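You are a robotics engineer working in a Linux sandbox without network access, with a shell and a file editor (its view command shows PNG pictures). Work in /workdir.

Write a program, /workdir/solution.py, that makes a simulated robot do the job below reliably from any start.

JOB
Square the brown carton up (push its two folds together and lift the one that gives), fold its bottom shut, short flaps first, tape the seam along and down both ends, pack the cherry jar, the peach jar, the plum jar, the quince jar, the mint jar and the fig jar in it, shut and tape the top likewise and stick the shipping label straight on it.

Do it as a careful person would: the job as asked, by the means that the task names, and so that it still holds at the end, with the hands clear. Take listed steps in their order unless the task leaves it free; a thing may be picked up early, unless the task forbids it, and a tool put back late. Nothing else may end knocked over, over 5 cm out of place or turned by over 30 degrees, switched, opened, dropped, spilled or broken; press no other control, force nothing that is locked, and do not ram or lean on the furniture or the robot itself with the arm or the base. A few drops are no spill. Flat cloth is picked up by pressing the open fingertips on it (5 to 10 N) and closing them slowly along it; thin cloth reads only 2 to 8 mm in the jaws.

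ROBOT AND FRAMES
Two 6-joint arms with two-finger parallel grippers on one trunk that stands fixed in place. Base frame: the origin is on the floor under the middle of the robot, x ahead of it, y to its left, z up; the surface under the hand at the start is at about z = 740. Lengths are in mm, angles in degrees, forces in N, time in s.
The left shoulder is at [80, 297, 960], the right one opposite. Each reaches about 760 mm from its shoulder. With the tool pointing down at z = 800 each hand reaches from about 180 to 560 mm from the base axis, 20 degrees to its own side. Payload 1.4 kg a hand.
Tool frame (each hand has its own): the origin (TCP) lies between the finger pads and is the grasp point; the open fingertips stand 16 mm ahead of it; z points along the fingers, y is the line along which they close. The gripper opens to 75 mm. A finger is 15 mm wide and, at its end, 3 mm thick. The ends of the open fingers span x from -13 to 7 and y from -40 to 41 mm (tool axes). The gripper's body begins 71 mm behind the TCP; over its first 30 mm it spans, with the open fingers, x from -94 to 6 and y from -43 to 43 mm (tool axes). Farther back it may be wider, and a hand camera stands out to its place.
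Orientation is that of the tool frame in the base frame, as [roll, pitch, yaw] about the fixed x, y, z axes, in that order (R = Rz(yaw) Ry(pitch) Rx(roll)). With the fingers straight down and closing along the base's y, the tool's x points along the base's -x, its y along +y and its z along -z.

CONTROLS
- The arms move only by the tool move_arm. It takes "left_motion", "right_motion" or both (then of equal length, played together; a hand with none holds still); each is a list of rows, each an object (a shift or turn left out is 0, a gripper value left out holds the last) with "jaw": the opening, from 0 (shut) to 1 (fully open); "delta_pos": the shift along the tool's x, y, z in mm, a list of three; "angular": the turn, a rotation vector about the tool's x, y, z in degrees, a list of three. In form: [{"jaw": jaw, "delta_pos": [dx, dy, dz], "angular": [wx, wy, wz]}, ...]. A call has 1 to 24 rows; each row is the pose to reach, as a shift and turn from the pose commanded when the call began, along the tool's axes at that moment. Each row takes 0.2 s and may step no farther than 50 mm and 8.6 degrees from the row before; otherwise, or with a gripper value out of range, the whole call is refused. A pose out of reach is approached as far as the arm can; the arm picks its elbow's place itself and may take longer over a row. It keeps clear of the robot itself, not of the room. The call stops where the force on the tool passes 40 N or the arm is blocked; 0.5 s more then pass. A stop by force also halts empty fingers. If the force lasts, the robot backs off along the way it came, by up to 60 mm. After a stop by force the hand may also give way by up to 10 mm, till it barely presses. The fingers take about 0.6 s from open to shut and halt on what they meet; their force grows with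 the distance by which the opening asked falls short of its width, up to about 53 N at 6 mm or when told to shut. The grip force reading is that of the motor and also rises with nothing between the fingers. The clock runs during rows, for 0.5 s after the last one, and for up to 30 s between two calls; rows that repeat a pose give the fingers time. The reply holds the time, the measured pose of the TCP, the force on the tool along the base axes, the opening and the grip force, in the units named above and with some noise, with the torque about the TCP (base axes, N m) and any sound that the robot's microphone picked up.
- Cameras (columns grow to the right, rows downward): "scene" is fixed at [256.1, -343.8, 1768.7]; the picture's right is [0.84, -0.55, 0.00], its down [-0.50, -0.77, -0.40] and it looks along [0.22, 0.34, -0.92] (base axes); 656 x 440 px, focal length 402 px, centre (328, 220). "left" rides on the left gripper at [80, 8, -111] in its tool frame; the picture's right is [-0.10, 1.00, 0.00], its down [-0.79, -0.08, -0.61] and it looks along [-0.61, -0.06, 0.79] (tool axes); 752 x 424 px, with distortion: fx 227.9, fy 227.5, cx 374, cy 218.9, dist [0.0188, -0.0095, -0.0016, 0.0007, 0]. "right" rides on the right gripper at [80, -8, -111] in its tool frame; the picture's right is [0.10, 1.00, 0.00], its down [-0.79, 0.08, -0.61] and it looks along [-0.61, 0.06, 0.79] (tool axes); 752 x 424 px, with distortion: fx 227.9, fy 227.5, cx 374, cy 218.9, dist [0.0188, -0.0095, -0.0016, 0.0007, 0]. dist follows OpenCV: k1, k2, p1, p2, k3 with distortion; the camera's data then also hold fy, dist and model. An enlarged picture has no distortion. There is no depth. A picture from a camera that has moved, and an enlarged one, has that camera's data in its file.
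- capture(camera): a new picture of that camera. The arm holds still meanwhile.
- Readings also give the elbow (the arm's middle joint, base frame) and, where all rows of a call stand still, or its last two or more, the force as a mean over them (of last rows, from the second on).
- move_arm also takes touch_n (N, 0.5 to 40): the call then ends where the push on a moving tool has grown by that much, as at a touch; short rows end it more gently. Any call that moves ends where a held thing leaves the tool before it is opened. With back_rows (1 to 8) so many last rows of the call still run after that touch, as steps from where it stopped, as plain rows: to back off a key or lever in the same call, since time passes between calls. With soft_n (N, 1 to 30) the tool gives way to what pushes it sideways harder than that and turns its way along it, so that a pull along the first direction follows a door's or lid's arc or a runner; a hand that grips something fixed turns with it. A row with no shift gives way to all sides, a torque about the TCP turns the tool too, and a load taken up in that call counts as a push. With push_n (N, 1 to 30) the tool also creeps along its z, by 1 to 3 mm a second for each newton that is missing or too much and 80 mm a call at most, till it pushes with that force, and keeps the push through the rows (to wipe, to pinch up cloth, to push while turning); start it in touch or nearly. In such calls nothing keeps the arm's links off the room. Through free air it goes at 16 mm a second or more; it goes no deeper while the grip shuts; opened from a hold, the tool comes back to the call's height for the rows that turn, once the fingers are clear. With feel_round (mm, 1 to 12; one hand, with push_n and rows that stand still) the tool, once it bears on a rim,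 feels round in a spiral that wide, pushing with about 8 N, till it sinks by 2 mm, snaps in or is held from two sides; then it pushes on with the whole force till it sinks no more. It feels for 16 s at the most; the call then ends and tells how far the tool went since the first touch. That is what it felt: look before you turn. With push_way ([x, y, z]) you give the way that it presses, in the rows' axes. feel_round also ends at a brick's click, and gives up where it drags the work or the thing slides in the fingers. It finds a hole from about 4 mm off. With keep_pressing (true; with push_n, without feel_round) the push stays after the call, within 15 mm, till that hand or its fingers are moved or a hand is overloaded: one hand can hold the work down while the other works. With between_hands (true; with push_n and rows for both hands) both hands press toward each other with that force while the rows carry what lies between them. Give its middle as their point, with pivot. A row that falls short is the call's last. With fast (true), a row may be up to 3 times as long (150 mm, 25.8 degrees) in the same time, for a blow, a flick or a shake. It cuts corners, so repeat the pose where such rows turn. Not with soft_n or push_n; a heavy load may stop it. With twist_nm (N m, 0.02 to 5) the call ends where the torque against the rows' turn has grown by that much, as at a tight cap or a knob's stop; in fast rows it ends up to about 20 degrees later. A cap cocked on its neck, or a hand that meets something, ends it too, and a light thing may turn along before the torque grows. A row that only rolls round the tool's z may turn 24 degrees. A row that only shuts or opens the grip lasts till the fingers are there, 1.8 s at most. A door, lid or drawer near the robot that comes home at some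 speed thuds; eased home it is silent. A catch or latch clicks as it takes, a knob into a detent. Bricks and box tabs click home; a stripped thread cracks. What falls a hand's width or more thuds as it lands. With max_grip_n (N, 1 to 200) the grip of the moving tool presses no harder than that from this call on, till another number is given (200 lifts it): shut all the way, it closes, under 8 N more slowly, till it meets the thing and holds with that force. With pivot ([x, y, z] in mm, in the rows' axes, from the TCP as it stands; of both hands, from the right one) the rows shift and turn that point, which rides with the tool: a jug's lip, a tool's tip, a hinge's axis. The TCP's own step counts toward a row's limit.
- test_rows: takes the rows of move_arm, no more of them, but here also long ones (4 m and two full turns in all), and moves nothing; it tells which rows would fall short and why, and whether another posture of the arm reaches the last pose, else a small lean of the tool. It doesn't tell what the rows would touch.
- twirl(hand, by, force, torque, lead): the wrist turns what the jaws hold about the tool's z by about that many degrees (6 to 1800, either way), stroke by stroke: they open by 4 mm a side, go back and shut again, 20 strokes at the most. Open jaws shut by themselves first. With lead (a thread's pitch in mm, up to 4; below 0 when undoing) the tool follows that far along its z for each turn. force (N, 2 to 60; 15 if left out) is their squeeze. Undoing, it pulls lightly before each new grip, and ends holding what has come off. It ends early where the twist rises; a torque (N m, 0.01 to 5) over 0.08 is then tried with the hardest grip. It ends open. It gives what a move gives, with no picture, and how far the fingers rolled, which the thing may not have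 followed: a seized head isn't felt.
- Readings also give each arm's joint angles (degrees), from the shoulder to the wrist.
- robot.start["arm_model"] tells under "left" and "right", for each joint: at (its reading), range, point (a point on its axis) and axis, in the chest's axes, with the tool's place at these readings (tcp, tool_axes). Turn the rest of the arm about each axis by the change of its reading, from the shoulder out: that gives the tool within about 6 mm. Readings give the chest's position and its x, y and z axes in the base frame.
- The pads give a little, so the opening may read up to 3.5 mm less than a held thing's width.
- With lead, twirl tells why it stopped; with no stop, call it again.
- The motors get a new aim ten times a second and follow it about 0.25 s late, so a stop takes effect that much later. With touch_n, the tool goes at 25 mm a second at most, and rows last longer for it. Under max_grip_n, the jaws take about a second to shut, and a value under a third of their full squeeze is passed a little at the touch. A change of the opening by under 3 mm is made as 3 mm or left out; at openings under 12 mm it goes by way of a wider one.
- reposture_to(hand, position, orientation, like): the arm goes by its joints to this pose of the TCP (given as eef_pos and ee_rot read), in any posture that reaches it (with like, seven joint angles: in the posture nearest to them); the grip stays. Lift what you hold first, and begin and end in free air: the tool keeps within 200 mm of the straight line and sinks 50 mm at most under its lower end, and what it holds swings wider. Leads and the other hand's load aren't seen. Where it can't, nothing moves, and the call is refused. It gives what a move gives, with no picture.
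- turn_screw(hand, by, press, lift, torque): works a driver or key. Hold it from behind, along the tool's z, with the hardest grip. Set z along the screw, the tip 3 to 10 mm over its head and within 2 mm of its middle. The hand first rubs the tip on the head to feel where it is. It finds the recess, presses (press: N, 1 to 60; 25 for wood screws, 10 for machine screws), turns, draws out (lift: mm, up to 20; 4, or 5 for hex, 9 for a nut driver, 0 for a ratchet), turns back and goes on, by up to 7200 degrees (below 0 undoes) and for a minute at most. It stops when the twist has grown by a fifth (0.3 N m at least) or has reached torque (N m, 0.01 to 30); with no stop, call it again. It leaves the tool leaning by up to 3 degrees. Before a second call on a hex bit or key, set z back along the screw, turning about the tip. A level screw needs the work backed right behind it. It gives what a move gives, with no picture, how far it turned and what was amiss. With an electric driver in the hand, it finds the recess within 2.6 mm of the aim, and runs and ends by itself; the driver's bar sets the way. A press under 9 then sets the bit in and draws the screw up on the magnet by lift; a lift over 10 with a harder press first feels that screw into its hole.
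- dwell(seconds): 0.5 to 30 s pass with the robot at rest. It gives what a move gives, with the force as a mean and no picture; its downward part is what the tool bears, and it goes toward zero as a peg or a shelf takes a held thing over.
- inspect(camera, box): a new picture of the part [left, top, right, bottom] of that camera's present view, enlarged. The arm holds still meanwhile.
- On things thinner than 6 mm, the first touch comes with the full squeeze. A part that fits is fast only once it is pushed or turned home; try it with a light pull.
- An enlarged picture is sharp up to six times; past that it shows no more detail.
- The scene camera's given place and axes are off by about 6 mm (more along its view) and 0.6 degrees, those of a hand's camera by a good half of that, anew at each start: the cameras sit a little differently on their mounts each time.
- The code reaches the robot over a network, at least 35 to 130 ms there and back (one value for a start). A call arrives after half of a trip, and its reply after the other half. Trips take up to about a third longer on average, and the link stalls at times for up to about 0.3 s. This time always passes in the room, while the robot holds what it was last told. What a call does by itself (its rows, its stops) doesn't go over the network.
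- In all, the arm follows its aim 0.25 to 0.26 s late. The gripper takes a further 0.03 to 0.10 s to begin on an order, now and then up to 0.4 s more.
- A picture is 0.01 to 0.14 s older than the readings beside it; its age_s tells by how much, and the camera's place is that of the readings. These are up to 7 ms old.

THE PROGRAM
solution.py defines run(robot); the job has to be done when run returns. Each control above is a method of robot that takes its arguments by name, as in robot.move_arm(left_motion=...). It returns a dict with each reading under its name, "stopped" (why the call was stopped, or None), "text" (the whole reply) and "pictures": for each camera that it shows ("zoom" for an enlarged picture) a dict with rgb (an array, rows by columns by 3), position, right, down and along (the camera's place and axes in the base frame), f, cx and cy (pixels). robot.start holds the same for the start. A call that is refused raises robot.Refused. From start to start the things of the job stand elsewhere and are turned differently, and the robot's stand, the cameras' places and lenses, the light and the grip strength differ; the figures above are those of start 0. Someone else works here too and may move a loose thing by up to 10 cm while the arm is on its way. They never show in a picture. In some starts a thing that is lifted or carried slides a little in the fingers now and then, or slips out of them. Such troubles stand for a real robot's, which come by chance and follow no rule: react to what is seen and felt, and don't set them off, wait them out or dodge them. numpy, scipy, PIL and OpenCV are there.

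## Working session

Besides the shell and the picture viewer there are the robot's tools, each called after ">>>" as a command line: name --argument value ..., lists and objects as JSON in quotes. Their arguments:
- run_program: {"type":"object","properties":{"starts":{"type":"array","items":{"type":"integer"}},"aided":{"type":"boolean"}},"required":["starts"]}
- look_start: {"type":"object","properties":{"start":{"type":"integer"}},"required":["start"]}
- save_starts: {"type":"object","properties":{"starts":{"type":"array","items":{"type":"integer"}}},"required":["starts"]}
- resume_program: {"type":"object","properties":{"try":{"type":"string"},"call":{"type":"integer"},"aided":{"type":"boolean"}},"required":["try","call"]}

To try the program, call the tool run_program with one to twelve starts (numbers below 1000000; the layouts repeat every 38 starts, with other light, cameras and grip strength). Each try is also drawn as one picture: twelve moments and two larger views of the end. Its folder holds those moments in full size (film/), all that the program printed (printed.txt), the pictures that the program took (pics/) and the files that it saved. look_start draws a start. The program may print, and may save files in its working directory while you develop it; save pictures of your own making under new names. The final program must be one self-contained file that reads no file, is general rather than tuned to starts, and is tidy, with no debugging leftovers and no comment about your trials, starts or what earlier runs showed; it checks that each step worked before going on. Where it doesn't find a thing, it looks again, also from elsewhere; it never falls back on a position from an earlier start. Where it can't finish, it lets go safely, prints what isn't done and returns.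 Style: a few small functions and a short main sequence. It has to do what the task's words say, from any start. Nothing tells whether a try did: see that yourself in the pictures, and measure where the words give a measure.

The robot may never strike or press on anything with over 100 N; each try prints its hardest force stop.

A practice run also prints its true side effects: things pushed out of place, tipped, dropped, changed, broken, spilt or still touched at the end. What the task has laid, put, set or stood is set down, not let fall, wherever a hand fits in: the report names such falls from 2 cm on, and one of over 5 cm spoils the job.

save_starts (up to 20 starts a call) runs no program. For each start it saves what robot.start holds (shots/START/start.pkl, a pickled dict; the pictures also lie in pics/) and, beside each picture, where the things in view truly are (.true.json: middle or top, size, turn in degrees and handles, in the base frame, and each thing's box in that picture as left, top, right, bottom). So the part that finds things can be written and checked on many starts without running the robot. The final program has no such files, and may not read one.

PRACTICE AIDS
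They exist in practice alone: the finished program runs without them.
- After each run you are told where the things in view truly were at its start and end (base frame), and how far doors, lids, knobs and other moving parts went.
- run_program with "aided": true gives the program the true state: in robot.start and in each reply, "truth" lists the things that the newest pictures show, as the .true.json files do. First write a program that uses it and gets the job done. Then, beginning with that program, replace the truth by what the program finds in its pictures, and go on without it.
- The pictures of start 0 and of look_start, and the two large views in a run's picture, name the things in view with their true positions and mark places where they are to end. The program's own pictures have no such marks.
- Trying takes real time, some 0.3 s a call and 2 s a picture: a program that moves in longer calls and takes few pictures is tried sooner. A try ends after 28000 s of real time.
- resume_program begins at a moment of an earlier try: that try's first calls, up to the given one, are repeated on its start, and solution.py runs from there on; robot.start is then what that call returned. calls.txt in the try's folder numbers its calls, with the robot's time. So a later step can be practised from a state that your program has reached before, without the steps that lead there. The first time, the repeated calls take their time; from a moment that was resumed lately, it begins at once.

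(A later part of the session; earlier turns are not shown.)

```bash
cd /workdir/src; cat fetch.py shift.py square.py
```

```text
# ---------------------------------------------------------------- picking up and putting down

def locate(cell, side, thing):
    """Finds a thing anew from where the hand is, else from elsewhere."""
    for distance in (None, 330, 420):
        view = cell.look(side, vec(*thing.state[:2], TABLE + 40), distance) if distance else cell.view(side)
        if cell.room.renew([view], thing):
            return
    raise Trouble(f'the {thing.name} was not found')


def take(cell, side, thing, choose):
    """Picks a thing up with the grip that choose gives for its present place. Returns the tool's pose in the thing's frame."""
    arm = cell.arm[side]
    for _ in range(4):
        T = choose()
        cell.travel(side, raised(T, 70), jaw=thing.opening)
        grip = inv(thing.pose()) @ T
        locate(cell, side, thing)
        if norm(gap(cell.goal(side), raised(thing.pose() @ grip, 70))[:3]) < 12:
            T = thing.pose() @ grip
            cell.go(side, raised(T, 40), T, step=14, hold=1)
            grip = inv(thing.pose()) @ arm.true()
            if abs(cell.grip(side, 0) - thing.width) > 6:
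                raise Trouble(f'the {thing.name} is not in the fingers')
            cell.load(side, thing, grip)
            cell.go(side, raised(T, 12), step=8)
            return grip
    raise Trouble(f'the {thing.name} does not keep still')


def check_gun(cell):
    """Finds out how the gun has shifted in the fingers."""
    arm, view = cell.arm[RIGHT], cell.view(RIGHT)
    gun = HeldGun(arm.true(), arm.grip)
    change, _, support = refine(view, gun, np.diag(np.r_[5, 2, 4, np.zeros(48)] ** 2), reaches=(30, 20, 14, 10, 6, 4, 3, 2))
    cell.fit = change[:3], support
    if support > 0.6:
        cell.room.lifted.remove(arm.thing)
        cell.load(RIGHT, arm.thing, inv(gun.pose(change[:3])) @ gun.tool)


def put(cell, side, place):
    """Sets what the hand holds down at this x, y and yaw."""
    arm = cell.arm[side]
    cell.travel(side, raised(placed(*place) @ arm.grip, 22))
    if arm.thing is cell.room.gun:
        check_gun(cell)
    T = placed(*place) @ arm.grip
    cell.go(side, raised(T, 12), step=10)
    cell.go(side, raised(T, -1), step=5, hold=1)
    cell.release(side, place, arm.thing.opening)
    cell.go(side, raised(T, 70), step=18)


def jar_grips(side, spot, leans):
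    azimuth = bearing(spot[:2] - (60, 300 * SIGN[side]))
    ways = [(lean, yaw) for lean in leans for yaw in (range(-105, 106, 15) if lean == 0 else (-25, 0, 25))]
    return [pose((*spot[:2], TABLE + 55 - lean / 8), rot(Z, azimuth + yaw) @ rot(Y, -lean) @ DOWN) for lean, yaw in ways], np.array(ways)


def jar_grip(cell, side, jar, leans=(0, 15, 30, 40, 50, 57, 64)):
    """The best grip on a jar, upright if that can be, and its ease."""
    grips, ways = jar_grips(side, jar.state, leans)
    best, ease = cell.easiest(side, [[T, raised(T, 70)] for T in grips], [jar], 68, ways[:, 0] / 10 + np.abs(ways[:, 1]) / 100, 9)
    return grips[best], ease


def astray(spots, spare=0):
    """How far jars at these spots are from the store left of the work, where the left hand can take them from above."""
    reach = norm(spots[..., :2] - (60, 300), axis=-1)
    return np.maximum(315 + 2 * spare - spots[..., 1], 0) / 3 + np.maximum(reach + spare - 445, 0)


def store_jar(cell, side):
    """Sets the jar in this hand down in the store, or as far toward it as the hand can."""
    jar, grip = cell.arm[side].thing, cell.arm[side].grip
    spots = grid(np.arange(240, 640, 15), np.arange(-100, 600 if side == LEFT else 140, 15), range(-75, 76, 15))
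    spots[:, 2] -= bearing(grip[:3, 1]) - 90
    spots[:, 2] += np.degrees(np.arctan2(spots[:, 1] - 300 * SIGN[side], spots[:, 0] - 60))
    costs = astray(spots, 15) / 8 - np.minimum(spots[:, 1], 540) / 150 - spots[:, 0] / 300
    place, ease = cell.best_place(spots, TABLE, [(side, grip), (side, raised(grip, 70))], np.vstack([disc(0, 0, 30, 27), 30 * Z]), [jar], disc(0, 0, 0, 25), costs, 68, 9)
    put(cell, side, place if ease > 2 else jar.state)
    jar.moves += 1


def clear_jars(cell):
    """Stores the jars that stand in the way of the work or too far off to be packed."""
    while True:
        strays = [jar for jar in cell.room.jars if jar.moves < 3 and (astray(jar.state) > 0 or jar_grip(cell, LEFT, jar, (0,))[1] < 1)]
        eases = {(side, jar): min(jar_grip(cell, side, jar)[1], 7) - 5 * (side == RIGHT) - 3 * jar.moves + astray(jar.state) / 500 for side in SIDES for jar in strays}
        if not eases:
            return
        side, jar = max(eases, key=eases.get)
        cell.rest(OTHER[side])
        take(cell, side, jar, lambda: jar_grip(cell, side, jar)[0])
        store_jar(cell, side)


# The gun is moved with the hand's camera toward its butt, but can only be worked with the camera toward its roller.
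CARRY_GRIPS = [pose((-125 + lean, -27, 23), rot(Y, -lean) @ DOWN) for lean in (20, 10, 0)]
WORK_GRIP = pose((-75.5, -27, 25), rot(Y, -25) @ DOWN @ rot(Z, 180))


def take_gun(cell, grips, *places):
    """Takes the gun by the one of these grips that best suits where it lies and these other places."""
    gun = cell.room.gun

    def choose():
        options = [[raised(G @ grip, h) for G in (gun.pose(), *places) for h in (0, 70)] for grip in grips]
        return options[cell.easiest(RIGHT, options, [gun, cell.room.gun_home], 55, np.arange(len(grips)) / 2, 8)[0]][0]

    return take(cell, RIGHT, gun, choose)


def gun_park(cell, grips):
    """A place for the gun off to the right that suits these grips and the working grip."""
    gun, spots = cell.room.gun, grid(np.arange(200, 620, 15), np.arange(-660, -150, 15), range(-180, 180, 10))
    costs = np.maximum(at(frames(spots), gun.outline())[..., 1].max(1) + 400, 0) / 15
    needs = [(RIGHT, raised(grip, h)) for grip in grips + [WORK_GRIP] for h in (0, 70)]
    return cell.best_place(spots, TABLE, needs, gun.outline(), [gun], disc(0, 0, 0, 60), costs, 55, 12)[0]


def park_gun(cell):
    """Lays the gun out of the way, turned so that it can be taken for work."""
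    grip = take_gun(cell, CARRY_GRIPS)
    cell.room.gun_park = gun_park(cell, [grip])
    put(cell, RIGHT, cell.room.gun_park)
    cell.rest(RIGHT)


def return_gun(cell):
    home, cell.room.kept = cell.room.gun_home, None
    take_gun(cell, CARRY_GRIPS, home.pose())
    put(cell, RIGHT, home.state)


# ---------------------------------------------------------------- moving the carton

OUT = np.array([-Y, X, Y, -X])
HUG_SPOT = vec(5, 0, 16)


def level(carton):
    """The level frame at the carton's middle that all work on it is given in."""
    return placed(*carton.state[:3], carton.pose()[2, 3])


def shell(carton):
    """Points on the carton in its level frame, and on the ground that it needs to turn on."""
    points = skin(*carton.bounds()) @ carton.axes.T
    return np.vstack([points, disc(0, 0, points[:, 2].min(), min(norm(points[:, :2], axis=1).max(), 135))])


def drags():
    """Holds with a fingertip of each hand pressed on the flat carton."""
    return [{side: pose((0, 0, 0), rot(Z, a)) @ touching((0, k * min(108 / (abs(sincos(a)[0]) + 0.01), 130), 5 - k), rot(X, -22 * k) @ rot(Y, -lean) @ DOWN)
             for side, k in SIGN.items()} for a in (-80, -60, -40, -20, 0, 20, 40) for lean in (5, 22)]


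def pinches(carton):
    """Holds on one of the long flaps that stand up."""
    return [{side: pose(76.7 * OUT[k] + 88 * Z, rot(Y, -lean) @ DOWN)} for k in (0, 2) if abs(carton.state[4 + k]) < 20 for side in SIDES for lean in (10, 25, 38)]


def hugs(carton, yaws=(0, 90)):
    """Holds between both hands' fingertips on the middle of two walls; the wrists stand back by the swings."""
    return [{side: pose((0, 0, 0), rot(Z, yaw)) @ held(k * (115.5 if yaw else 80.5) * Y, rot(Y, swing) @ frame(-0.72 * k * Y - 0.69 * Z, -X) @ rot(Y, -7), HUG_SPOT)
             for (side, k), swing in zip(SIGN.items(), swings)} for yaw in yaws for swings in ((-62, -40), (-55, -48), (-45, -58), (-35, -35), (-15, -15))]


def drag(cell, hold, path):
    for side, T in hold.items():
        cell.travel(side, raised(path[0] @ T, 30), jaw=0)
    confirm(cell)
    cell.press({side: path[0] @ T for side, T in hold.items()}, dict.fromkeys(hold, -7 * Z))
    cell.move({side: path[0] @ T for side, T in hold.items()}, push={side: 4 * unit((path[-1] @ T - path[0] @ T)[:3, 3] + 1e-6) - 7 * Z for side, T in hold.items()})
    cell.move({side: [F @ T for F in path] for side, T in hold.items()}, step=12, hold=2)
    cell.lift(40, *hold)


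def carry(cell, hold, path):
    (side, T), = hold.items()
    cell.travel(side, raised(path[0] @ T, 70), jaw=40)
    confirm(cell)
    cell.go(side, path[0] @ T, step=15)
    cell.grip(side, 0)
    cell.go(side, *[raised(F @ T, 3) for F in path], path[-1] @ T, step=15)
    for _ in range(3):
        cell.go(side, push=cell.arm[side].push + 0.3 * cell.arm[side].behind() * (1, 1, 0), hold=1)
    cell.go(side, push=0 * Z, hold=1)
    cell.grip(side, 30)
    cell.go(side, raised(cell.goal(side), 70))


def hug(cell, hold, path):
    outward = {side: unit(at(T, HUG_SPOT)) for side, T in hold.items()}

    def both(places, off=0, force=0, **options):
        cell.move({side: [F @ pose(off * outward[side]) @ T for F in places] for side, T in hold.items()},
                  push={side: -force * places[-1][:3, :3] @ outward[side] for side in hold}, **options)

    for side, T in hold.items():
        cell.travel(side, path[0] @ pose(35 * outward[side]) @ T, jaw=0)
        cell.arm[side].spot = HUG_SPOT
    confirm(cell)
    both(path[:1], 3, step=10)
    both(path[:1] * 4, force=15)
    both(path, force=15, step=15)
    both(path[-1:] * 4)
    both(path[-1:], 35, step=10)
    for arm in cell.arm.values():
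        arm.unload()


def carton_place(cell, needs, body, z, feet, spots=None):
    """The best place near the carton's present one for these needs, and its ease."""
    carton = cell.room.carton
    if spots is None:
        spots = grid(np.arange(270, 600, 15), np.arange(-200, 201, 20), np.arange(-112.5, 38, 7.5) + 60 * (carton.state[3] > 172))
    costs = norm(spots[:, :2] - carton.state[:2], axis=1) / 80 + np.abs(spots[:, 2] - carton.state[2]) / 30
    return cell.best_place(spots, z, needs, body, [carton], feet, costs)


def footing(carton):
    return 0.9 * corners(*carton.bounds()) @ carton.axes.T


def plan_shift(cell, holds, needs, body, then=()):
    """The hold that takes the carton to the best place for the needs and for these further moves: hold, path and ease."""
    carton, F, plans = cell.room.carton, level(cell.room.carton), []
    for hold in holds:
        first = min(cell.ease(side, np.array([F @ T, raised(F @ T, 50)]), [carton]).min() for side, T in hold.items())
        if first > 1:
            held_needs = [(side, move @ T) for side, T in hold.items() for move in (np.eye(4), pose(50 * Z), *then)]
            place, ease = carton_place(cell, needs + held_needs, body, F[2, 3], footing(carton))
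            plans.append((min(ease, first + 6), hold, place))
    if not plans:
        raise Trouble('no hand can move the carton')
    ease, hold, place = max(plans, key=lambda plan: plan[0])
    return hold, list(frames(np.linspace(carton.state[:3], place, 9), F[2, 3])), ease


def bring(cell, needs, body=np.zeros((0, 3)), enough=7):
    """Moves the carton until the hands' needs, and these points of what they carry, fit where it stands. Returns its level frame."""
    carton = cell.room.carton
    for tries_left in (3, 2, 1, 0):
        ease = carton_place(cell, needs, np.vstack([body, 0 * Z]), level(carton)[2, 3], footing(carton), carton.state[None, :3])[1]
        if ease > enough or not tries_left:
            break
        mover, holds = (drag, drags()) if carton.state[3] > 172 else (carry, pinches(carton)) if pinches(carton) else (hug, hugs(carton))
        hold, path, better = plan_shift(cell, holds, needs, np.vstack([body, shell(carton)]))
        if better < ease + 2 or better < 2 < ease:
            break
        mover(cell, hold, path)
        carton.state[:3] = *path[-1][:2, 3], bearing(path[-1][:3, 0])
        see_carton(cell)
    if ease < 0:
        raise Trouble('there is no room to work on the carton')
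    return level(carton)


def resting(F, points):
    """The pose F, raised or lowered until the lowest of these points in it is on the table."""
    return raised(F, TABLE - at(F, points)[:, 2].min())


def tip_over(cell):
    """Turns the carton a quarter turn away from the robot between both hands."""
    carton = cell.room.carton
    points, height = corners(*carton.bounds()) @ carton.axes.T, level(carton)[2, 3]

    def tumble(share):
        return raised(resting(pose((-50 * share, 0, 0), rot(Y, 90 * share)), points), 4 + 8 * np.sin(np.pi * share) - height)

    body = np.vstack([at(tumble(share), shell(carton)) for share in (0, 0.3, 0.6, 1)])
    hold, path, ease = plan_shift(cell, hugs(carton, (0,)), [], body, [tumble(0.5), tumble(1), raised(tumble(1), 30)])
    if ease < 0:
        raise Trouble('there is no room to turn the carton over')
    path = [path[0]] + [raised(F, 4) for F in path] + [path[-1] @ tumble(share) for share in np.linspace(0.05, 1, 20)] + [raised(path[-1] @ tumble(1), -4)]
    hug(cell, hold, path)
    carton.state[:3], carton.axes = (*path[-1][:2, 3], bearing(path[-1][:3, 1]) - 90), rot(Y, 90) @ carton.axes
    if carton.axes[2, 2] < -0.5:
        carton.axes, carton.state[3:] = np.eye(3), (180 - carton.state[3], *carton.state[[8, 11, 10, 9, 4, 7, 6, 5]])
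    see_carton(cell)


def turn_over(cell):
    while cell.room.carton.state[8] < 45:
        tip_over(cell)


# ---------------------------------------------------------------- squaring the carton
# The flat carton's level frame has x along the tube and y toward the fold that lies on the table.

HOOK_JAW, HOOK_BEND, FLAP_SET, HOOK_TIP = 22, 42, 20, vec(7, 14, 16)


def flap_axes(bend):
    """The tool along the near long flap of the upper wall, when that is bent out this far."""
    return rot(Y, bend) @ rot(Z, 22) @ frame(X, -Y)


def on_flap(rise, bend=HOOK_BEND, radius=32):
    """The fingertips on that flap, this far from its crease, when the short walls have risen by this angle."""
    s, c = sincos(rise)
    return held(vec(-46, 75 - 150 * c, 150 * s - 0.9) - radius * rot(Y, bend) @ X, flap_axes(bend))


def under_flap(x, height):
    """The lower fingertip, with its lowest edge at this height above the table, at the middle of that flap."""
    return held((x, -75, height - 6.1), flap_axes(HOOK_BEND), HOOK_TIP)


def fold_stop(off=0, height=0):
    return touching((-65, 194 + off, height - 6.1), rot(X, -32) @ DOWN)


HOLD_DOWN = touching((20, 10, 6), rot(X, -30) @ rot(Y, -10) @ DOWN)


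def skim(cell, F):
    """Feels for the table with the lower fingertip, and glides that just above it to under the flap. Returns the frame as felt."""
    arm, rise = cell.arm[RIGHT], 0
    arm.spot = HOOK_TIP
    cell.go(RIGHT, F @ under_flap(-150, 9), step=12)
    F = raised(F, cell.touch_down(RIGHT, F @ under_flap(-150, 0), range(2, -14, -3)))
    cell.go(RIGHT, F @ under_flap(-154, 8), F @ under_flap(-148, 6), step=3)
    for x in (-141, -134, -128, -122, -116):
        cell.go(RIGHT, F @ under_flap(x, 4.5 + rise), step=3)
        rise += 0.5 * (arm.behind()[2] - rise) + 2 * (arm.force()[2] < -5)
    return F


def hook_flap(cell):
    """Holds the flat carton down with the left hand, while the right one gets under the upper flap's overhang, lifts it and pinches it."""
    F = bring(cell, [(LEFT, HOLD_DOWN), (RIGHT, under_flap(-145, 0)), (RIGHT, under_flap(-145, 40)), (RIGHT, on_flap(2))], enough=4)
    cell.travel(LEFT, raised(F @ HOLD_DOWN, 30), jaw=0)
    cell.travel(RIGHT, F @ under_flap(-140, 40), jaw=HOOK_JAW)
    confirm(cell)
    cell.press({LEFT: F @ HOLD_DOWN}, {LEFT: -24 * Z - 3 * F[:3, 0]})
    G = skim(cell, F)
    for bend, radius in ((4, 68), (9, 68), (16, 68), (24, 68), (32, 67), (40, 64), (47, 58), (47, 48), (47, 38)):
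        spring, R = min(bend / 2.5, 6), rot(Y, bend)
        x, _, height = vec(-48, 0, 6.5) - radius * R @ X
        cell.go(RIGHT, G @ under_flap(x, height), push=G[:3, :3] @ R @ (2 + spring, 0, spring), step=3)
    cell.arm[RIGHT].unload()
    cell.go(RIGHT, G @ on_flap(2), jaw=0, push=0 * Z, step=3, hold=3)
    cell.lift(40, LEFT)
    if cell.arm[RIGHT].width < 1:
        raise Trouble('the flap is not in the fingers')
    return G


def open_tube(cell, F):
    """Pushes the folds together and lifts the one that gives, on past square, so that the walls spring back to it."""
    carton = cell.room.carton
    needs = [(RIGHT, on_flap(rise)) for rise in (2, 45, 90, 120, 140)] + [(LEFT, fold_stop()), (LEFT, fold_stop(25, 40))]
    place, ease = carton_place(cell, needs, np.vstack([shell(carton), skin((-121, 180, 40), (121, 320, 150))]), F[2, 3], footing(carton))
    cell.travel(LEFT, REST[LEFT])
    path = frames(np.linspace(carton.state[:3], place, 5), F[2, 3])
    cell.go(RIGHT, *path @ on_flap(2), step=15, hold=2)
    F, carton.state[:3] = path[-1], place
    left = F[:3, 1]
    cell.travel(LEFT, F @ fold_stop(12, 30))
    cell.press({LEFT: [F @ fold_stop(8, 4), F @ fold_stop(0, 0)]}, {LEFT: -8 * Z})
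    shifted = F @ pose(6 * Y)
    cell.go(RIGHT, shifted @ on_flap(2), push=6 * left, step=3)
    cell.go(RIGHT, *[shifted @ on_flap(rise) for rise in range(5, 31, 3)])
    cell.go(RIGHT, *[shifted @ on_flap(rise) for rise in range(35, 106, 5)], push=3 * left - 2 * Z)
    cell.go(RIGHT, shifted @ on_flap(110), push=1 * left - 6 * Z, step=5)
    cell.go(LEFT, F @ fold_stop(30, 10), F @ fold_stop(130, 110), push=0 * Z)
    cell.go(LEFT, *sweep(LEFT, cell.goal(LEFT), REST[LEFT]), step=45)
    cell.go(RIGHT, *[shifted @ on_flap(rise) for rise in range(115, 141, 5)], push=-7 * Z)
    cell.call('dwell', seconds=8)
    cell.go(RIGHT, *[shifted @ on_flap(rise) for rise in range(135, 89, -5)], push=0 * Z)
    return shifted


def stand_up(cell, F):
    """Lifts the open tube by its flap, and stands it on its far end with that flap toward the right hand."""
    carton, points = cell.room.carton, corners((-121.3, -113.5, -78.5), (121.3, 113.5, 78.5))
    grip = pose((0, -75, -72.4)) @ on_flap(90, FLAP_SET, 38)
    upright = pose((0, 0, 0), rot(Z, -90) @ rot(Y, 90)) @ grip
    carton.state, carton.axes = vec(*F[:2, 3], -45, 90, -FLAP_SET, *[0] * 7), np.eye(3)
    carton.state[:3], _ = carton_place(cell, [(RIGHT, upright), (RIGHT, raised(upright, 70))], shell(carton), level(carton)[2, 3], footing(carton))
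    T = level(carton) @ upright
    way = sweep(RIGHT, raised(cell.goal(RIGHT), 80), raised(T, 20))
    cell.go(RIGHT, *[raised(resting(P @ inv(grip), points), 20) @ grip for P in [cell.goal(RIGHT)] + way], step=18)
    cell.touch_down(RIGHT, T, range(10, -16, -4))
    cell.grip(RIGHT, 30)
    cell.go(RIGHT, T @ pose((0, 0, -40)), raised(T @ pose((0, 0, -40)), 35))


def square_up(cell):
    stand_up(cell, open_tube(cell, hook_flap(cell)))
    see_carton(cell)
```

```bash
cd /workdir/src; cat fold.py tape.py pack.py main.py
```

```text
# ---------------------------------------------------------------- folding the flaps

def flap_point(k, bend, off, radius):
    """A point this far off the outer face of flap k when it is bent in."""
    s, c = sincos(bend)
    crease = 111.75 * OUT[k] + 42 * Z if k % 2 else 76.75 * OUT[k] + 46 * Z
    return crease + radius * (c * Z - s * OUT[k]) + (CARD / 2 + 1 + off) * (c * OUT[k] + s * Z)


def on_short(k, bend, off=0):
    R = rot(Y, OUT[k, 0] * np.interp(bend, (0, 90, 150), (38, 35, 20))) @ frame(-Z, OUT[k])
    return held(flap_point(k, bend, off, 52), R, (np.interp(bend, (0, 60, 130), (-10, -2, 7)), 0, 16))


def on_long(k, bend, off=0, along=-50):
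    return held(flap_point(k, bend, off, 57) + along * X, rot(X, -OUT[k, 1] * np.interp(bend, (0, 90), (28, 32))) @ rot(Y, -31) @ DOWN)


def on_first_long(k, bend, off=0):
    return on_long(k, bend, off, -70)


def across_shorts(height, reach=55):
    """The fingers' sloping edge lying level over the gap between the short flaps."""
    s, c = sincos(40)
    return held((-reach, 20, height), frame(-s * X - c * Z, Z), (-10, 0, 16))


SHORTS, LONGS = {LEFT: 3, RIGHT: 1}, {LEFT: 2, RIGHT: 0}
SHORT_NEEDS = [(side, T) for side, k in SHORTS.items() for T in (raised(on_short(k, 0, 18), 30), on_short(k, 0, 18), on_short(k, 60), on_short(k, 135))]
LONG_NEEDS = [(side, on_long(k, bend, off)) for side, k in LONGS.items() for bend, off in ((0, 18), (90, 0))]
FIRST_LONG_NEEDS = [(RIGHT, across_shorts(46)), (RIGHT, across_shorts(130, 30)), (LEFT, on_first_long(0, 0, 18)), (LEFT, on_first_long(0, 90))]


def face_flaps(cell, F, finger, flaps):
    """Brings each hand's fingertips to its flap (flaps: side to k) as that stands."""
    bends = cell.room.carton.state[4:8]
    for side, k in flaps.items():
        cell.travel(side, raised(F @ finger(k, bends[k], 18), 30), jaw=0)
    confirm(cell)
    cell.move({side: [F @ finger(k, bends[k], off) for off in (15, 0)] for side, k in flaps.items()}, step=10)


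def fold(cell, F, finger, flaps, bends):
    """Folds the flaps in through these bends, pushing harder or softer as the fingertips trail or lead."""
    forces = {side: max(norm(cell.arm[side].push), 3) for side in flaps}
    for bend in bends:
        s, c = sincos(bend)
        ways = {side: F[:3, :3] @ (-c * OUT[k] - s * Z) for side, k in flaps.items()}
        cell.move({side: F @ finger(k, bend) for side, k in flaps.items()}, step=7, push={side: forces[side] * ways[side] for side in flaps})
        for side, k in flaps.items():
            forces[side] = np.clip(forces[side] + 0.4 * cell.arm[side].behind() @ ways[side], 0, 18)
            cell.room.carton.state[4 + k] = max(cell.room.carton.state[4 + k], 0.6 * (bend - 8.5))
    if max(cell.arm[side].behind() @ ways[side] for side in flaps) > 15:
        raise Trouble('a flap jams')


def leave_flaps(cell, F, finger, flaps, bend):
    """Gives the creases time to set, then lets the flaps spring back from this bend."""
    cell.call('dwell', seconds=10)
    rest = 0.64 * (bend - 8.5)
    cell.move({side: [F @ finger(k, b) for b in np.linspace(bend, rest, 4)[1:]] + [F @ finger(k, min(rest - 8, 65), 25)] for side, k in flaps.items()},
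              step=12, push=dict.fromkeys(flaps, 0 * Z))
    cell.move({side: raised(cell.goal(side), 50) for side in flaps})
    cell.room.carton.state[4:8][list(flaps.values())] = rest


def check_flaps(cell, flaps, unfolded=0):
    """Makes sure that these flaps have not sprung back to where they stood."""
    views, carton = see_carton(cell), cell.room.carton
    if likelier(views, carton, flaps, unfolded) > 15:
        carton.state[4:8][list(flaps)] = unfolded
        raise Trouble('the flaps do not stay down')


def fold_shorts(cell, F, bend):
    face_flaps(cell, F, on_short, SHORTS)
    fold(cell, F, on_short, SHORTS, np.linspace(cell.room.carton.state[[5, 7]].min(), bend, 14)[1:])
    leave_flaps(cell, F, on_short, SHORTS, bend)


def fold_bottom_shorts(cell):
    """They are pressed far into the empty carton, so that they stay down by themselves."""
    fold_shorts(cell, bring(cell, SHORT_NEEDS), 138)
    check_flaps(cell, (1, 3))


def fold_bottom_longs(cell):
    F = bring(cell, LONG_NEEDS + TAPE_NEEDS + list(hugs(cell.room.carton)[0].items()), TAPE_BODY)
    face_flaps(cell, F, on_long, LONGS)
    fold(cell, F, on_long, LONGS, np.linspace(cell.room.carton.state[[4, 6]].min(), 90, 10)[1:])
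    leave_flaps(cell, F, on_long, LONGS, 90)
    check_flaps(cell, (0, 2))


def fold_top_shorts(cell):
    """They rise again over the jars, so the right hand holds them down until the first long flap is over them."""
    F, first = bring(cell, SHORT_NEEDS + FIRST_LONG_NEEDS), {LEFT: 0}
    fold_shorts(cell, F, 108)
    check_flaps(cell, (1, 3))
    F = level(cell.room.carton)
    cell.travel(RIGHT, F @ across_shorts(135))
    cell.go(RIGHT, F @ across_shorts(72), step=12)
    cell.arm[RIGHT].spot = vec(-50, 0, -18)
    cell.go(RIGHT, F @ across_shorts(46), step=5, push=-8 * Z)
    face_flaps(cell, F, on_first_long, first)
    fold(cell, F, on_first_long, first, (10, 20, 30, 40))
    cell.go(RIGHT, F @ across_shorts(70), F @ across_shorts(135, 30), push=0 * Z, step=12)
    cell.arm[RIGHT].unload()
    cell.rest(RIGHT)
    fold(cell, F, on_first_long, first, (50, 60, 70, 80, 90))
    leave_flaps(cell, F, on_first_long, first, 90)
    cell.room.carton.state[[5, 7]] = 88
    check_flaps(cell, (0,))


def fold_top_longs(cell):
    """The right hand presses the first one down, and so holds the carton, while the left one folds the second."""
    F = bring(cell, LONG_NEEDS + TAPE_NEEDS, TAPE_BODY)
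    face_flaps(cell, F, on_long, LONGS)
    fold(cell, F, on_long, {RIGHT: 0}, np.linspace(cell.room.carton.state[4], 90, 5)[1:])
    cell.go(RIGHT, push=-18 * Z)
    fold(cell, F, on_long, {LEFT: 2}, np.linspace(cell.room.carton.state[6], 90, 10)[1:])
    leave_flaps(cell, F, on_long, LONGS, 90)
    check_flaps(cell, (0, 2))


# ---------------------------------------------------------------- taping

ROLLER, TOP = vec(104.5, -60, 29), 47.7


def gun_at(x, z, slope, y=0):
    """The gun upright over the seam, with its roller's middle here and its handle rising by slope toward the robot."""
    s, c = sincos(slope)
    return held((x, y, z), frame(-Y, vec(c, 0, -s)), ROLLER)


def astride(bend):
    """The open fingers on both long flaps at this bend: pose and opening."""
    point = flap_point(2, bend, 0, 53)
    return held((-47, 0, point[2]), rot(Y, -20) @ DOWN, (-3, 0, 16)), 2 * point[1]


BESIDE_SEAM = touching((-80, 62, TOP), rot(X, -52) @ rot(Y, -33) @ DOWN)
TAPE_WAY = [gun_at(*stop) for stop in ((148, 90, 85), (145, -10, 85), (127, 72, 83), (-105, 63, 75), (-113, 63, 55), (-128, 63, 48), (-136, 30, 42), (-128.5, -10, 42))]
TAPE_NEEDS = [(RIGHT, G @ WORK_GRIP) for G in TAPE_WAY] + [(BOTH, (BESIDE_SEAM, G @ WORK_GRIP)) for G in TAPE_WAY[4:6]]
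TAPE_NEEDS += [(LEFT, T) for T in (astride(90)[0], raised(astride(50)[0], 30), BESIDE_SEAM, raised(BESIDE_SEAM, 30))]
TAPE_BODY = np.vstack([at(G, Gun().outline()) for G in TAPE_WAY[:3]])


def press_seam(cell, F):
    first = min(cell.room.carton.state[[4, 6]].min(), 60)
    T, opening = astride(first)
    cell.travel(LEFT, raised(F @ T, 30), jaw=opening)
    confirm(cell)
    for bend in np.linspace(first, 90, 4):
        T, opening = astride(bend)
        cell.go(LEFT, F @ T, jaw=opening, push=-0.5 * max(bend - 45, 0) * Z, step=6)


def roll(cell, F, *stops, push=(0, 0), step=6):
    """Takes the roller through these stops. Returns whether tape was heard to come off the roll."""
    cell.heard = ''
    cell.go(RIGHT, *[F @ gun_at(*stop) @ cell.arm[RIGHT].grip for stop in stops], push=F[:3, :3] @ (push[0], 0, push[1]), step=step)
    return 'rip' in cell.heard


def tape_end(cell, F, x, slope, first, last):
    """Rolls on the end wall at x from one height to another, and again harder if no tape comes."""
    way = -np.sign(x)
    for force in (7, 10):
        roll(cell, F, (x - 10 * way, first, slope))
        roll(cell, F, (x, first, slope), step=4)
        roll(cell, F, *[(x, first, slope)] * 2, push=(force * way, 0))
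        if roll(cell, F, (x, last, slope), push=(force * way, 0)):
            return roll(cell, F, (x, last, slope), (x - 8 * way, last, slope))
        roll(cell, F, (x - 10 * way, last, slope))
    raise Trouble('the tape does not stick to the end')


def draw_tape(cell, F):
    """Rolls up the far end, along the seam and down the near end; the left hand makes way once the roller holds the flaps."""
    roll(cell, F, (148, 90, 85), (145, 0, 85), step=25)
    tape_end(cell, F, 128, 85, -10, 34)
    roll(cell, F, (134, 72, 83), (104, 70, 83), (98, 64, 83))
    roll(cell, F, (96, 63, 83), (96, 63, 83), push=(0, -9))
    cell.lift(25, LEFT)
    cell.go(LEFT, raised(F @ BESIDE_SEAM, 30), jaw=0)
    cell.press({LEFT: F @ BESIDE_SEAM}, {LEFT: -20 * Z})
    if not roll(cell, F, (-102, 63, 75), push=(0, -8), step=10):
        raise Trouble('the tape does not stick to the seam')
    roll(cell, F, (-110, 64, 55), (-128, 65, 48), (-138, 50, 42), step=8)
    tape_end(cell, F, -128, 42, 32, -10)
    roll(cell, F, (-145, 35, 58), (-140, 70, 75), (-100, 100, 82), (-40, 130, 82, -50), step=12)
    cell.room.carton.state[4:8] = 90


def tape_seam(cell):
    F = bring(cell, TAPE_NEEDS, TAPE_BODY, 1)
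    take_gun(cell, [WORK_GRIP])
    cell.travel(RIGHT, F @ gun_at(140, 130, 80, -110) @ cell.arm[RIGHT].grip)
    press_seam(cell, F)
    check_gun(cell)
    cell.arm[RIGHT].spot = at(inv(cell.arm[RIGHT].grip), ROLLER)
    draw_tape(cell, F)
    cell.lift(40, LEFT)
    cell.rest(LEFT)
    put(cell, RIGHT, cell.room.gun_park)
    check_flaps(cell, (0, 2), 52)


# ---------------------------------------------------------------- packing

SLOTS = [(row, end) for row in (1, -1) for end in (1, -1, 0)]


def into_slot(row, end, up=0, back=0):
    """The tool with a jar in a slot. A jar at an end goes in leaning, so that the hand clears the short flap, and rocks upright."""
    return pose((end * (45 - back), 39 * row, up - 39.7 - 4 * (end == 0)), rot(Y, -15 * end)) @ pose((25 * end, 0, 55), frame(-Z, row * Y))


def way_in(row, end):
    over = [pose((35 * end, 39 * row, height), rot(Y, -lean) @ frame(-Z, row * Y)) for height, lean in ((192, 14), (115, 4 + 6 * end))]
    return over + [into_slot(row, end, 25, 12), into_slot(row, end, 8)]


PACK_NEEDS = [(LEFT, T) for slot in SLOTS for T in way_in(*slot)]


def pack_jar(cell, row, end):
    F, room = bring(cell, PACK_NEEDS, enough=2 if cell.room.packed else 7), cell.room
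    jar = max(room.jars, key=lambda jar: min(jar_grip(cell, LEFT, jar, (0,))[1], 9) - jar.state[1] / 200)
    take(cell, LEFT, jar, lambda: jar_grip(cell, LEFT, jar, (0,))[0])
    way = [F @ T for T in way_in(row, end)]
    cell.travel(LEFT, way[0])
    confirm(cell)
    cell.go(LEFT, *way[1:], step=15)
    cell.go(LEFT, F @ into_slot(row, end, -1), step=4)
    cell.release(LEFT, (*at(F, (70 * end, 39 * row, 0))[:2], 0), 73 if end else 57)
    room.jars.remove(jar)
    room.packed.append(jar)
    cell.go(LEFT, F @ into_slot(row, end, 30), step=10)
    cell.go(LEFT, F @ into_slot(row, end, 45, 15), way[1], way[0])
    see_carton(cell)


def pack_jars(cell):
    while cell.room.jars:
        pack_jar(cell, *SLOTS[len(cell.room.packed)])


# ---------------------------------------------------------------- labelling

def nip(x, z, skew, y=0):
    """The fingertips here, pointing along x and 30 degrees down, to hold the label's end by its faces."""
    return held((x, y, z), rot(Y, 30) @ rot(Z, skew) @ frame(X, -Y))


def laying(skew):
    """The way that lays the drooping label on the flap, from its far end on."""
    return [nip(x, TOP + height, skew, -42) for x, height in ((0, 90), (-6, 68), (-22, 45), (-31, 28), (-39, 6))]


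def dab(x, height=0):
    return touching((x, -38, TOP + height), rot(X, 20) @ rot(Y, -25) @ DOWN)


def peel_label(cell, skew):
    label = cell.room.label
    if not refind([cell.look(RIGHT, at(label.pose(), (0, 0, 75)), 260)], label):
        raise Trouble('the label is not on its feeder')
    L = label.pose()
    cell.travel(RIGHT, L @ nip(-87, 82, skew), jaw=30)
    cell.go(RIGHT, L @ nip(-40, 75, skew), step=8)
    cell.go(RIGHT, L @ nip(-37, 85, skew), step=4)
    cell.grip(RIGHT, 0)
    cell.go(RIGHT, L @ nip(-35, 115, skew), step=5)
    cell.go(RIGHT, L @ nip(-32, 155, skew), L @ nip(-45, 200, skew), step=10)


def stick_label(cell):
    label, skews = cell.room.label, (-15, 0, 15, 30)
    options = [[label.pose() @ nip(x, z, skew) for x, z in ((-87, 82), (-37, 85), (-32, 155), (-45, 200))] for skew in skews]
    skew = skews[cell.easiest(RIGHT, options, [label], 30, np.abs(vec(*skews) - 25) / 15, 8)[0]]
    F = bring(cell, [(RIGHT, T) for T in laying(skew) + [nip(-100, TOP + 60, skew, -42), dab(38), dab(-38)]], enough=4)
    peel_label(cell, skew)
    way = [F @ T for T in laying(skew)]
    cell.go(RIGHT, *sweep(RIGHT, cell.goal(RIGHT), raised(way[0], 30)), way[0])
    cell.go(RIGHT, *way[1:], step=4)
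    cell.go(RIGHT, F @ nip(-41, TOP + 12, skew, -42), jaw=12, hold=2)
    cell.go(RIGHT, F @ nip(-53, TOP + 18, skew, -42), F @ nip(-76, TOP + 26, skew, -42), step=4)
    cell.go(RIGHT, F @ nip(-100, TOP + 60, skew, -42), step=15)
    cell.travel(RIGHT, F @ dab(38, 40), jaw=0)
    for x in (38, 0, -38):
        cell.press({RIGHT: [F @ dab(x, 20), F @ dab(x)]}, {RIGHT: -10 * Z})
        cell.lift(20, RIGHT)
    cell.rest()


# ---------------------------------------------------------------- the job

STEPS = [survey, clear_jars, park_gun, square_up, fold_bottom_shorts, fold_bottom_longs, tape_seam, turn_over,
         pack_jars, fold_top_shorts, fold_top_longs, tape_seam, return_gun, stick_label]


def back_off(cell, side):
    """Lets a hand's push go, and takes the hand out of the work."""
    arm = cell.arm[side]
    ways = [raised(arm.true() @ pose((0, 0, -back)), up) for back, up in ((10, 60), (40, 30), (50, 0), (0, 0))]
    with suppress(Trouble):
        cell.go(side, arm.true(), push=0 * Z, jaw=None if arm.thing or arm.width < 1 else arm.width + 20, hold=2)
        cell.go(side, max(ways, key=lambda T: min(margin(side, T), 2)), step=15)


def recover(cell):
    """Gets both hands clear and empty, and finds out where what they held now is."""
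    lost = {side: arm.thing for side, arm in cell.arm.items() if arm.thing and abs(arm.width - arm.thing.width) > 8}
    for side in lost:
        T = cell.arm[side].true() @ inv(cell.arm[side].grip)
        cell.release(side, (*T[:2, 3], bearing(T[:3, 0])), 40)
    for side in SIDES:
        back_off(cell, side)
    for side, arm in cell.arm.items():
        if side in lost:
            locate(cell, side, lost[side])
        elif isinstance(arm.thing, Jar):
            store_jar(cell, side)
        elif arm.thing:
            put(cell, side, arm.thing.state)
        arm.unload()
    see_carton(cell)


def attempt(cell, step, tries=4):
    """Does a step; after a trouble it clears up and tries again."""
    for k in range(tries):
        try:
            if k:
                recover(cell)
            return step(cell)
        except Trouble as trouble:
            print(f'{step.__name__}: {trouble}')
    raise Trouble(step.__name__)


def run(robot):
    cell = Cell(robot)
    for step in STEPS:
        attempt(cell, step)
```

```bash
cd /workdir/src; cat dev.py b.py l.sh x2.py w.py x7.py m.py
```

```text
# ======== dev wrapper
import pickle, base64, sys, traceback, types, zlib, io, time as _time
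np.set_printoptions(precision=1, suppress=True, linewidth=220)
RIPS = 0; TRIES = 4; D = types.SimpleNamespace(n=0, now={}, scene=None, shots=0, cell=None)
def log(*a):
    t = ' '.join(str(x) for x in a)
    for _ in range(3): t = t.replace('. ', ' ').replace('.]', ']').replace('  ', ' ').replace('[ ', '[')
    with open('log.txt', 'a') as f: f.write(t + '\n')
def truth(): return {t['name'].replace('brown carton ', ''): t for t in D.now.get('truth', [])}
_call = Rig.call
def _c(self, name, **a):
    D.n += 1
    r = _call(self, name, **a)
    D.now.update({k: v for k, v in r.items() if k != 'pictures'})
    if 'heard' in r.get('text', ''):
        h = r['text'][r['text'].index('heard'):].split('\n')[0]
        if RIPS or 'rip' not in h or 'snap' in h: log(f'   [{D.n}] {h[:90]}')
    if r.get('stopped') or 'out of reach' in r.get('text', ''): log(f'   [{D.n}] STOP', (r['stopped'] or '')[:85], [l[:200] for l in r['text'].split('\n') if 'reach' in l])
    return r
Rig.call = _c
def show(tag='', sides=SIDES):
    out = f'   [{D.n}] {tag}'
    for s in sides:
        A = D.cell.arm[s]; T = A.true(); d = gap(A.goal, T); d[:3] = -A.behind()
        out += f' | {s[0]} {at(T, A.spot).round()} off {d[:3].round()} P{A.force().round()} w{A.width}'
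    log(out)
def snap(name, P=None, r=230, cam='scene'):
    if P is None: p = D.cell.call('capture', camera=cam)['pictures'][cam]
    else:
        sc = D.scene; d = np.asarray(P, float) - sc['position']; z = d @ sc['along']
        u, v, h = sc['cx'] + sc['f'] * (d @ sc['right']) / z, sc['cy'] + sc['f'] * (d @ sc['down']) / z, r * sc['f'] / z
        p = D.cell.call('inspect', camera='scene', box=[int(x) for x in (max(0, u - 1.49 * h), max(0, v - h), min(655, u + 1.49 * h), min(439, v + h))])['pictures']['zoom']
    cv2.imwrite(f'{name}.jpg', p['rgb'][:, :, ::-1])
NOM = {'left wall': (111.5,0,0), 'right wall': (-111.5,0,0), 'front wall': (0,-76.5,0), 'back wall': (0,76.5,0)}
for _w in list(NOM):
    for _e, _s in (('top', 1), ('bottom', -1)): NOM[_w.split()[0] + f' {_e} flap'] = NOM[_w][:2] + (_s * (42 if _w[0] in 'lr' else 46),)
def box(name):
    c = D.cell.room.carton; snap(name, vec(*c.state[:2], 830)); t = truth(); out = ''
    if 'brown carton' in t: t['front wall'] = t['brown carton']
    ks = [k for k in NOM if k in t]
    if len(ks) > 3 and c.state[3] < 172:
        a = np.array([NOM[k] for k in ks], float); b = np.array([t[k]['pivot' if 'flap' in k else 'centre'] for k in ks])
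        Rm = Rotation.align_vectors(b - b.mean(0), a - a.mean(0))[0].as_matrix(); p = b.mean(0) - Rm @ a.mean(0)
        out = f'true {p.round()} az {wrapped(bearing(Rm[:, 1]) - 90 + 45, 180) - 45:.0f} up {Rm[2, 2]:.2f}'
    log(f'   [{D.n}] {name}', 'est', c.state[:8].round(), np.round(getattr(c, 'seen', [0])[:5]), out, ' '.join(sorted(''.join(w[0] for w in k.split()) + ':%.0f' % v['now'] for k, v in t.items() if 'now' in v)))
_view = Cell.view
def _v(self, side):
    v = _view(self, side); D.views = (getattr(D, 'views', []) + [v])[-4:]; return v
Cell.view = _v
def dump_views(name):
    for k, v in enumerate(getattr(D, 'views', [])):
        im = np.clip(v.rgb[:, :, ::-1] * np.where(v.clear, 1, .6)[..., None], 0, 255).astype(np.uint8)
        for t in D.cell.room.things():
            o = Outline(v, t, t.state, 7)
            if o.shown.any():
                u, z = v.project(o.points)
                for j in np.flatnonzero(o.shown & (z > 20)): cv2.circle(im, tuple(np.clip(u[j], -9, 2000).round().astype(int).tolist()), 1, (0, 255, 0) if o.rim[j] else (255, 255, 0), -1)
        cv2.imwrite(f'{name}{k}.jpg', im)
class _P(pickle.Pickler):
    def persistent_id(self, o):
        return o.__name__ if isinstance(o, type) and o.__name__ in globals() and globals()[o.__name__] is o and o.__module__ == Cell.__module__ else None
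class _U(pickle.Unpickler):
    def persistent_load(self, n): return globals()[n]
def mark(k):
    f = io.BytesIO(); _P(f).dump(({a: b for a, b in D.cell.__dict__.items() if a != 'robot'}, D.scene, D.n)); open(f'mark{k}.pkl', 'wb').write(f.getvalue())
_best = Cell.best_place
def _b(self, spots, *a, **k):
    r = _best(self, spots, *a, **k); D.plans = getattr(D, 'plans', []) + [(len(spots) == 1, r)]; return r
Cell.best_place = _b
def _wrap(name, before=None, after=None):
    f = globals()[name]
    def g(*a, **k):
        if before: before(*a, **k)
        r = f(*a, **k)
        if after: after(r, *a, **k)
        return r
    g.__name__ = name; globals()[name] = g
_wrap('plan_shift', after=lambda r, *a, **k: log('   shift', list(r[0]), 'to', r[1][-1][:2, 3].round(), round(bearing(r[1][-1][:3, 0])), 'ease %.0f' % r[2]))
_wrap('bring', after=lambda r, *a, **k: log('   at', D.cell.room.carton.state[:3].round(), 'ease %.0f' % [p for p in D.plans if p[0]][-1][1][1]))
_wrap('put', before=lambda cell, side, place: log('   put', cell.arm[side].thing.name, side[0], cell.arm[side].thing.state.round(), '->', np.round(place), 'w', cell.arm[side].width))
_wrap('likelier', after=lambda r, views, carton, flaps, bend: log('   likelier', flaps, bend, round(r)))
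_wrap('check_gun', after=lambda r, cell: log('   gun in hand', cell.fit[0].round(1), round(cell.fit[1], 2)))
def _keep(v):
    return dict({k: getattr(v, k) for k in ('tool', 'faults', 'mount', 'lens')}, side=v.arm.side, fault=v.arm.fault, clear=zlib.compress(np.packbits(v.clear)), at=v.at)
_vi = View.__init__
def _vinit(self, arm, other, picture): _vi(self, arm, other, picture); self.at = picture['position']
View.__init__ = _vinit
_refind = refind
def refind(views, thing):
    before = thing.state.copy(); r = _refind(views, thing)
    with open('refind.pkl', 'ab') as f: pickle.dump(dict(n=D.n, by=traceback.extract_stack()[-2].name, name=thing.name, axes=getattr(thing, 'axes', None), before=before, after=thing.state.copy(), found=r, truth=truth(), views=[_keep(v) for v in views]), f)
    return r
def _trouble(cell):
    e = sys.exc_info(); D.k = getattr(D, 'k', 0) + 1
    log('TROUBLE', D.k, str(e[1])[:50], ' < '.join(f'{f.name}:{f.lineno}' for f in traceback.extract_tb(e[2])[:0:-1] if f.name not in ('g', '_m', 'move', 'go', 'grip', 'press'))); show(); box(f'tr{D.k}'); dump_views(f'v{D.k}_')
    any(w in str(e[1]) for w in ('jar', 'gun', 'held', 'label')) and log('   truth', {k.split()[0 if 'jar' in k else -1]: np.round(v['centre']).tolist() for k, v in truth().items() if ('jar' in k or 'gun' in k or 'label' in k) and 'centre' in v})
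def print(*a): _trouble(D.cell) if sys.exc_info()[0] else log(*a)
def run(robot):
    cell = D.cell = Cell(robot); first = 0
    if STATE and robot.start['time_s'] > 1:
        sts = [(k, *_U(io.BytesIO(zlib.decompress(base64.b64decode(b)))).load()) for k, b in STATE.values()]
        first, st, D.scene, D.n = min(sts, key=lambda e: sum(norm(gap(e[1]['arm'][s].reading, cell.arm[s].reading)) for s in SIDES)); cell.__dict__.update(st); cell.room.__dict__.setdefault('gun_park', cell.room.gun.state)
    else: D.scene = {k: v for k, v in robot.start['pictures']['scene'].items() if k != 'rgb'}
    for k, step in list(enumerate(STEPS))[first:LAST + 1]:
        mark(k); t0 = _time.process_time(); log(f'== {k} {step.__name__} call {D.n} t {D.now.get("time_s", 0):.0f}')
        try:
            step = globals()[step.__name__]
            attempt(cell, step, TRIES)
        except Exception as e:
            log('FAILED', repr(e), ' < '.join(f'{f.name}:{f.lineno}' for f in traceback.extract_tb(sys.exc_info()[2])[:0:-1])); show(); box('fail'); mark(99); return
        if k > 2: box(f's{k}')
        if k == 0: r = cell.room; log('   c', r.carton.state[:3].round(), 'b', r.board and r.board.state.round(), 'g', r.gun.state.round(), 'l', r.label.state.round(), 'edge', round(400 - r.inland(vec(400, 0, 0))), [j.state[:2].round().tolist() for j in r.jars])
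    mark(LAST + 1); log(f'== {LAST + 1} end call {D.n} t {D.now.get("time_s", 0):.0f}')
#!/usr/bin/env python3
"""b.py final | b.py LAST [RUN_startN:step] [extra.py ...]"""
import sys,base64,zlib,re
P='geo arms sight things room plan survey fetch shift square fold tape pack main'.split()
src=''.join(open(f'/workdir/src/{p}.py').read() for p in P)
if sys.argv[1]!='final':
    st={}; extra=''
    for a in sys.argv[2:]:
        if ':' in a:
            run,k=a.split(':'); st[a]=(int(k),base64.b64encode(zlib.compress(open(f'/workdir/runs/{run}/mark{k}.pkl','rb').read())).decode())
            print(run,re.findall(rf'== {k} \w+ call \d+',open(f'/workdir/runs/{run}/log.txt').read()))
        else: extra+=open('/workdir/src/'+a).read()
    src+=open('/workdir/src/dev.py').read()+f'\nLAST={int(sys.argv[1])}\nSTATE={st!r}\n'+extra
open('/workdir/solution.py','w').write(src); compile(src,'solution.py','exec'); print(src.count('\n'),'lines')
#!/bin/bash
for d in /workdir/runs/$1*; do echo "#### $(basename $d)"; grep -vE "${2:-^$}" $d/log.txt | cut -c1-${3:-230}; done

_go = Rig.move
def _m(self, paths, *a, **k):
    _go(self, paths, *a, **k)
    names = [f.name for f in traceback.extract_stack()]
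    w = [f for f in traceback.extract_stack() if f.name in WATCH]
    if w and 'travel' not in names and 'confirm' not in names:
        tag = f'{w[-1].name[:6]}:{w[-1].lineno}'
        if w[-1].name in HAND and list(paths) == [RIGHT]:
            cv2.imwrite(f'h{D.n:04d}.jpg', self.call('inspect', camera='right', box=[290, 130, 480, 260])['pictures']['zoom']['rgb'][:, :, ::-1])
        if w[-1].name in SNAP:
            snap(f'm{D.n:04d}', vec(*self.room.carton.state[:2], 800)); t = truth()
            tag += ' ' + ' '.join(sorted(''.join(w[0] for w in k.split()) + ':%.0f' % v['now'] for k, v in t.items() if 'now' in v and 1.0 < abs(v['now']) < 177 and abs(v['now'] - 2) > .5))
        show(tag, list(paths))
Rig.move = _m
WATCH = SNAP = HAND = ()
TRIES=3

TRIES=1; WATCH=('hug',); SNAP=('hug',)
_c2 = Rig.call
def _c3(self, name, **a):
    r = _c2(self, name, **a)
    t = [l for l in r['text'].split('\n') if not l.startswith(('left_', 'right_', 'time', 'chest'))]
    if name == 'move_arm' and D.n > 403: log(D.n, t, self.arm[LEFT].angles.round(), self.arm[LEFT].lag().round(1), self.arm[RIGHT].angles.round(), self.arm[RIGHT].lag().round(1))
    return r
Rig.call = _c3
#!/usr/bin/env python3
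"""m.py cols scale run/name ... (globs) -> pics/a.png"""
import sys,glob,cv2,numpy as np
fs=[f for a in sys.argv[3:] for f in sorted(glob.glob('/workdir/runs/'+a+('' if '.' in a else '.jpg')))]; c=int(sys.argv[1]); s=float(sys.argv[2]); ims=[]
for f in fs:
    i=cv2.imread(f); h,w=int(440*s),int(700*s); k=min(h/i.shape[0],w/i.shape[1]); i=cv2.resize(i,None,fx=k,fy=k,interpolation=cv2.INTER_AREA)[:h,:w]
    o=np.zeros((h,w,3),np.uint8); o[:i.shape[0],:i.shape[1]]=i; cv2.putText(o,f[14:-4].replace('start',''),(3,13),0,.45,(0,255,255),1); ims.append(o)
while len(ims)%c: ims.append(ims[0]*0)
cv2.imwrite('/workdir/pics/a.png',np.vstack([np.hstack(ims[i:i+c]) for i in range(0,len(ims),c)]))
```

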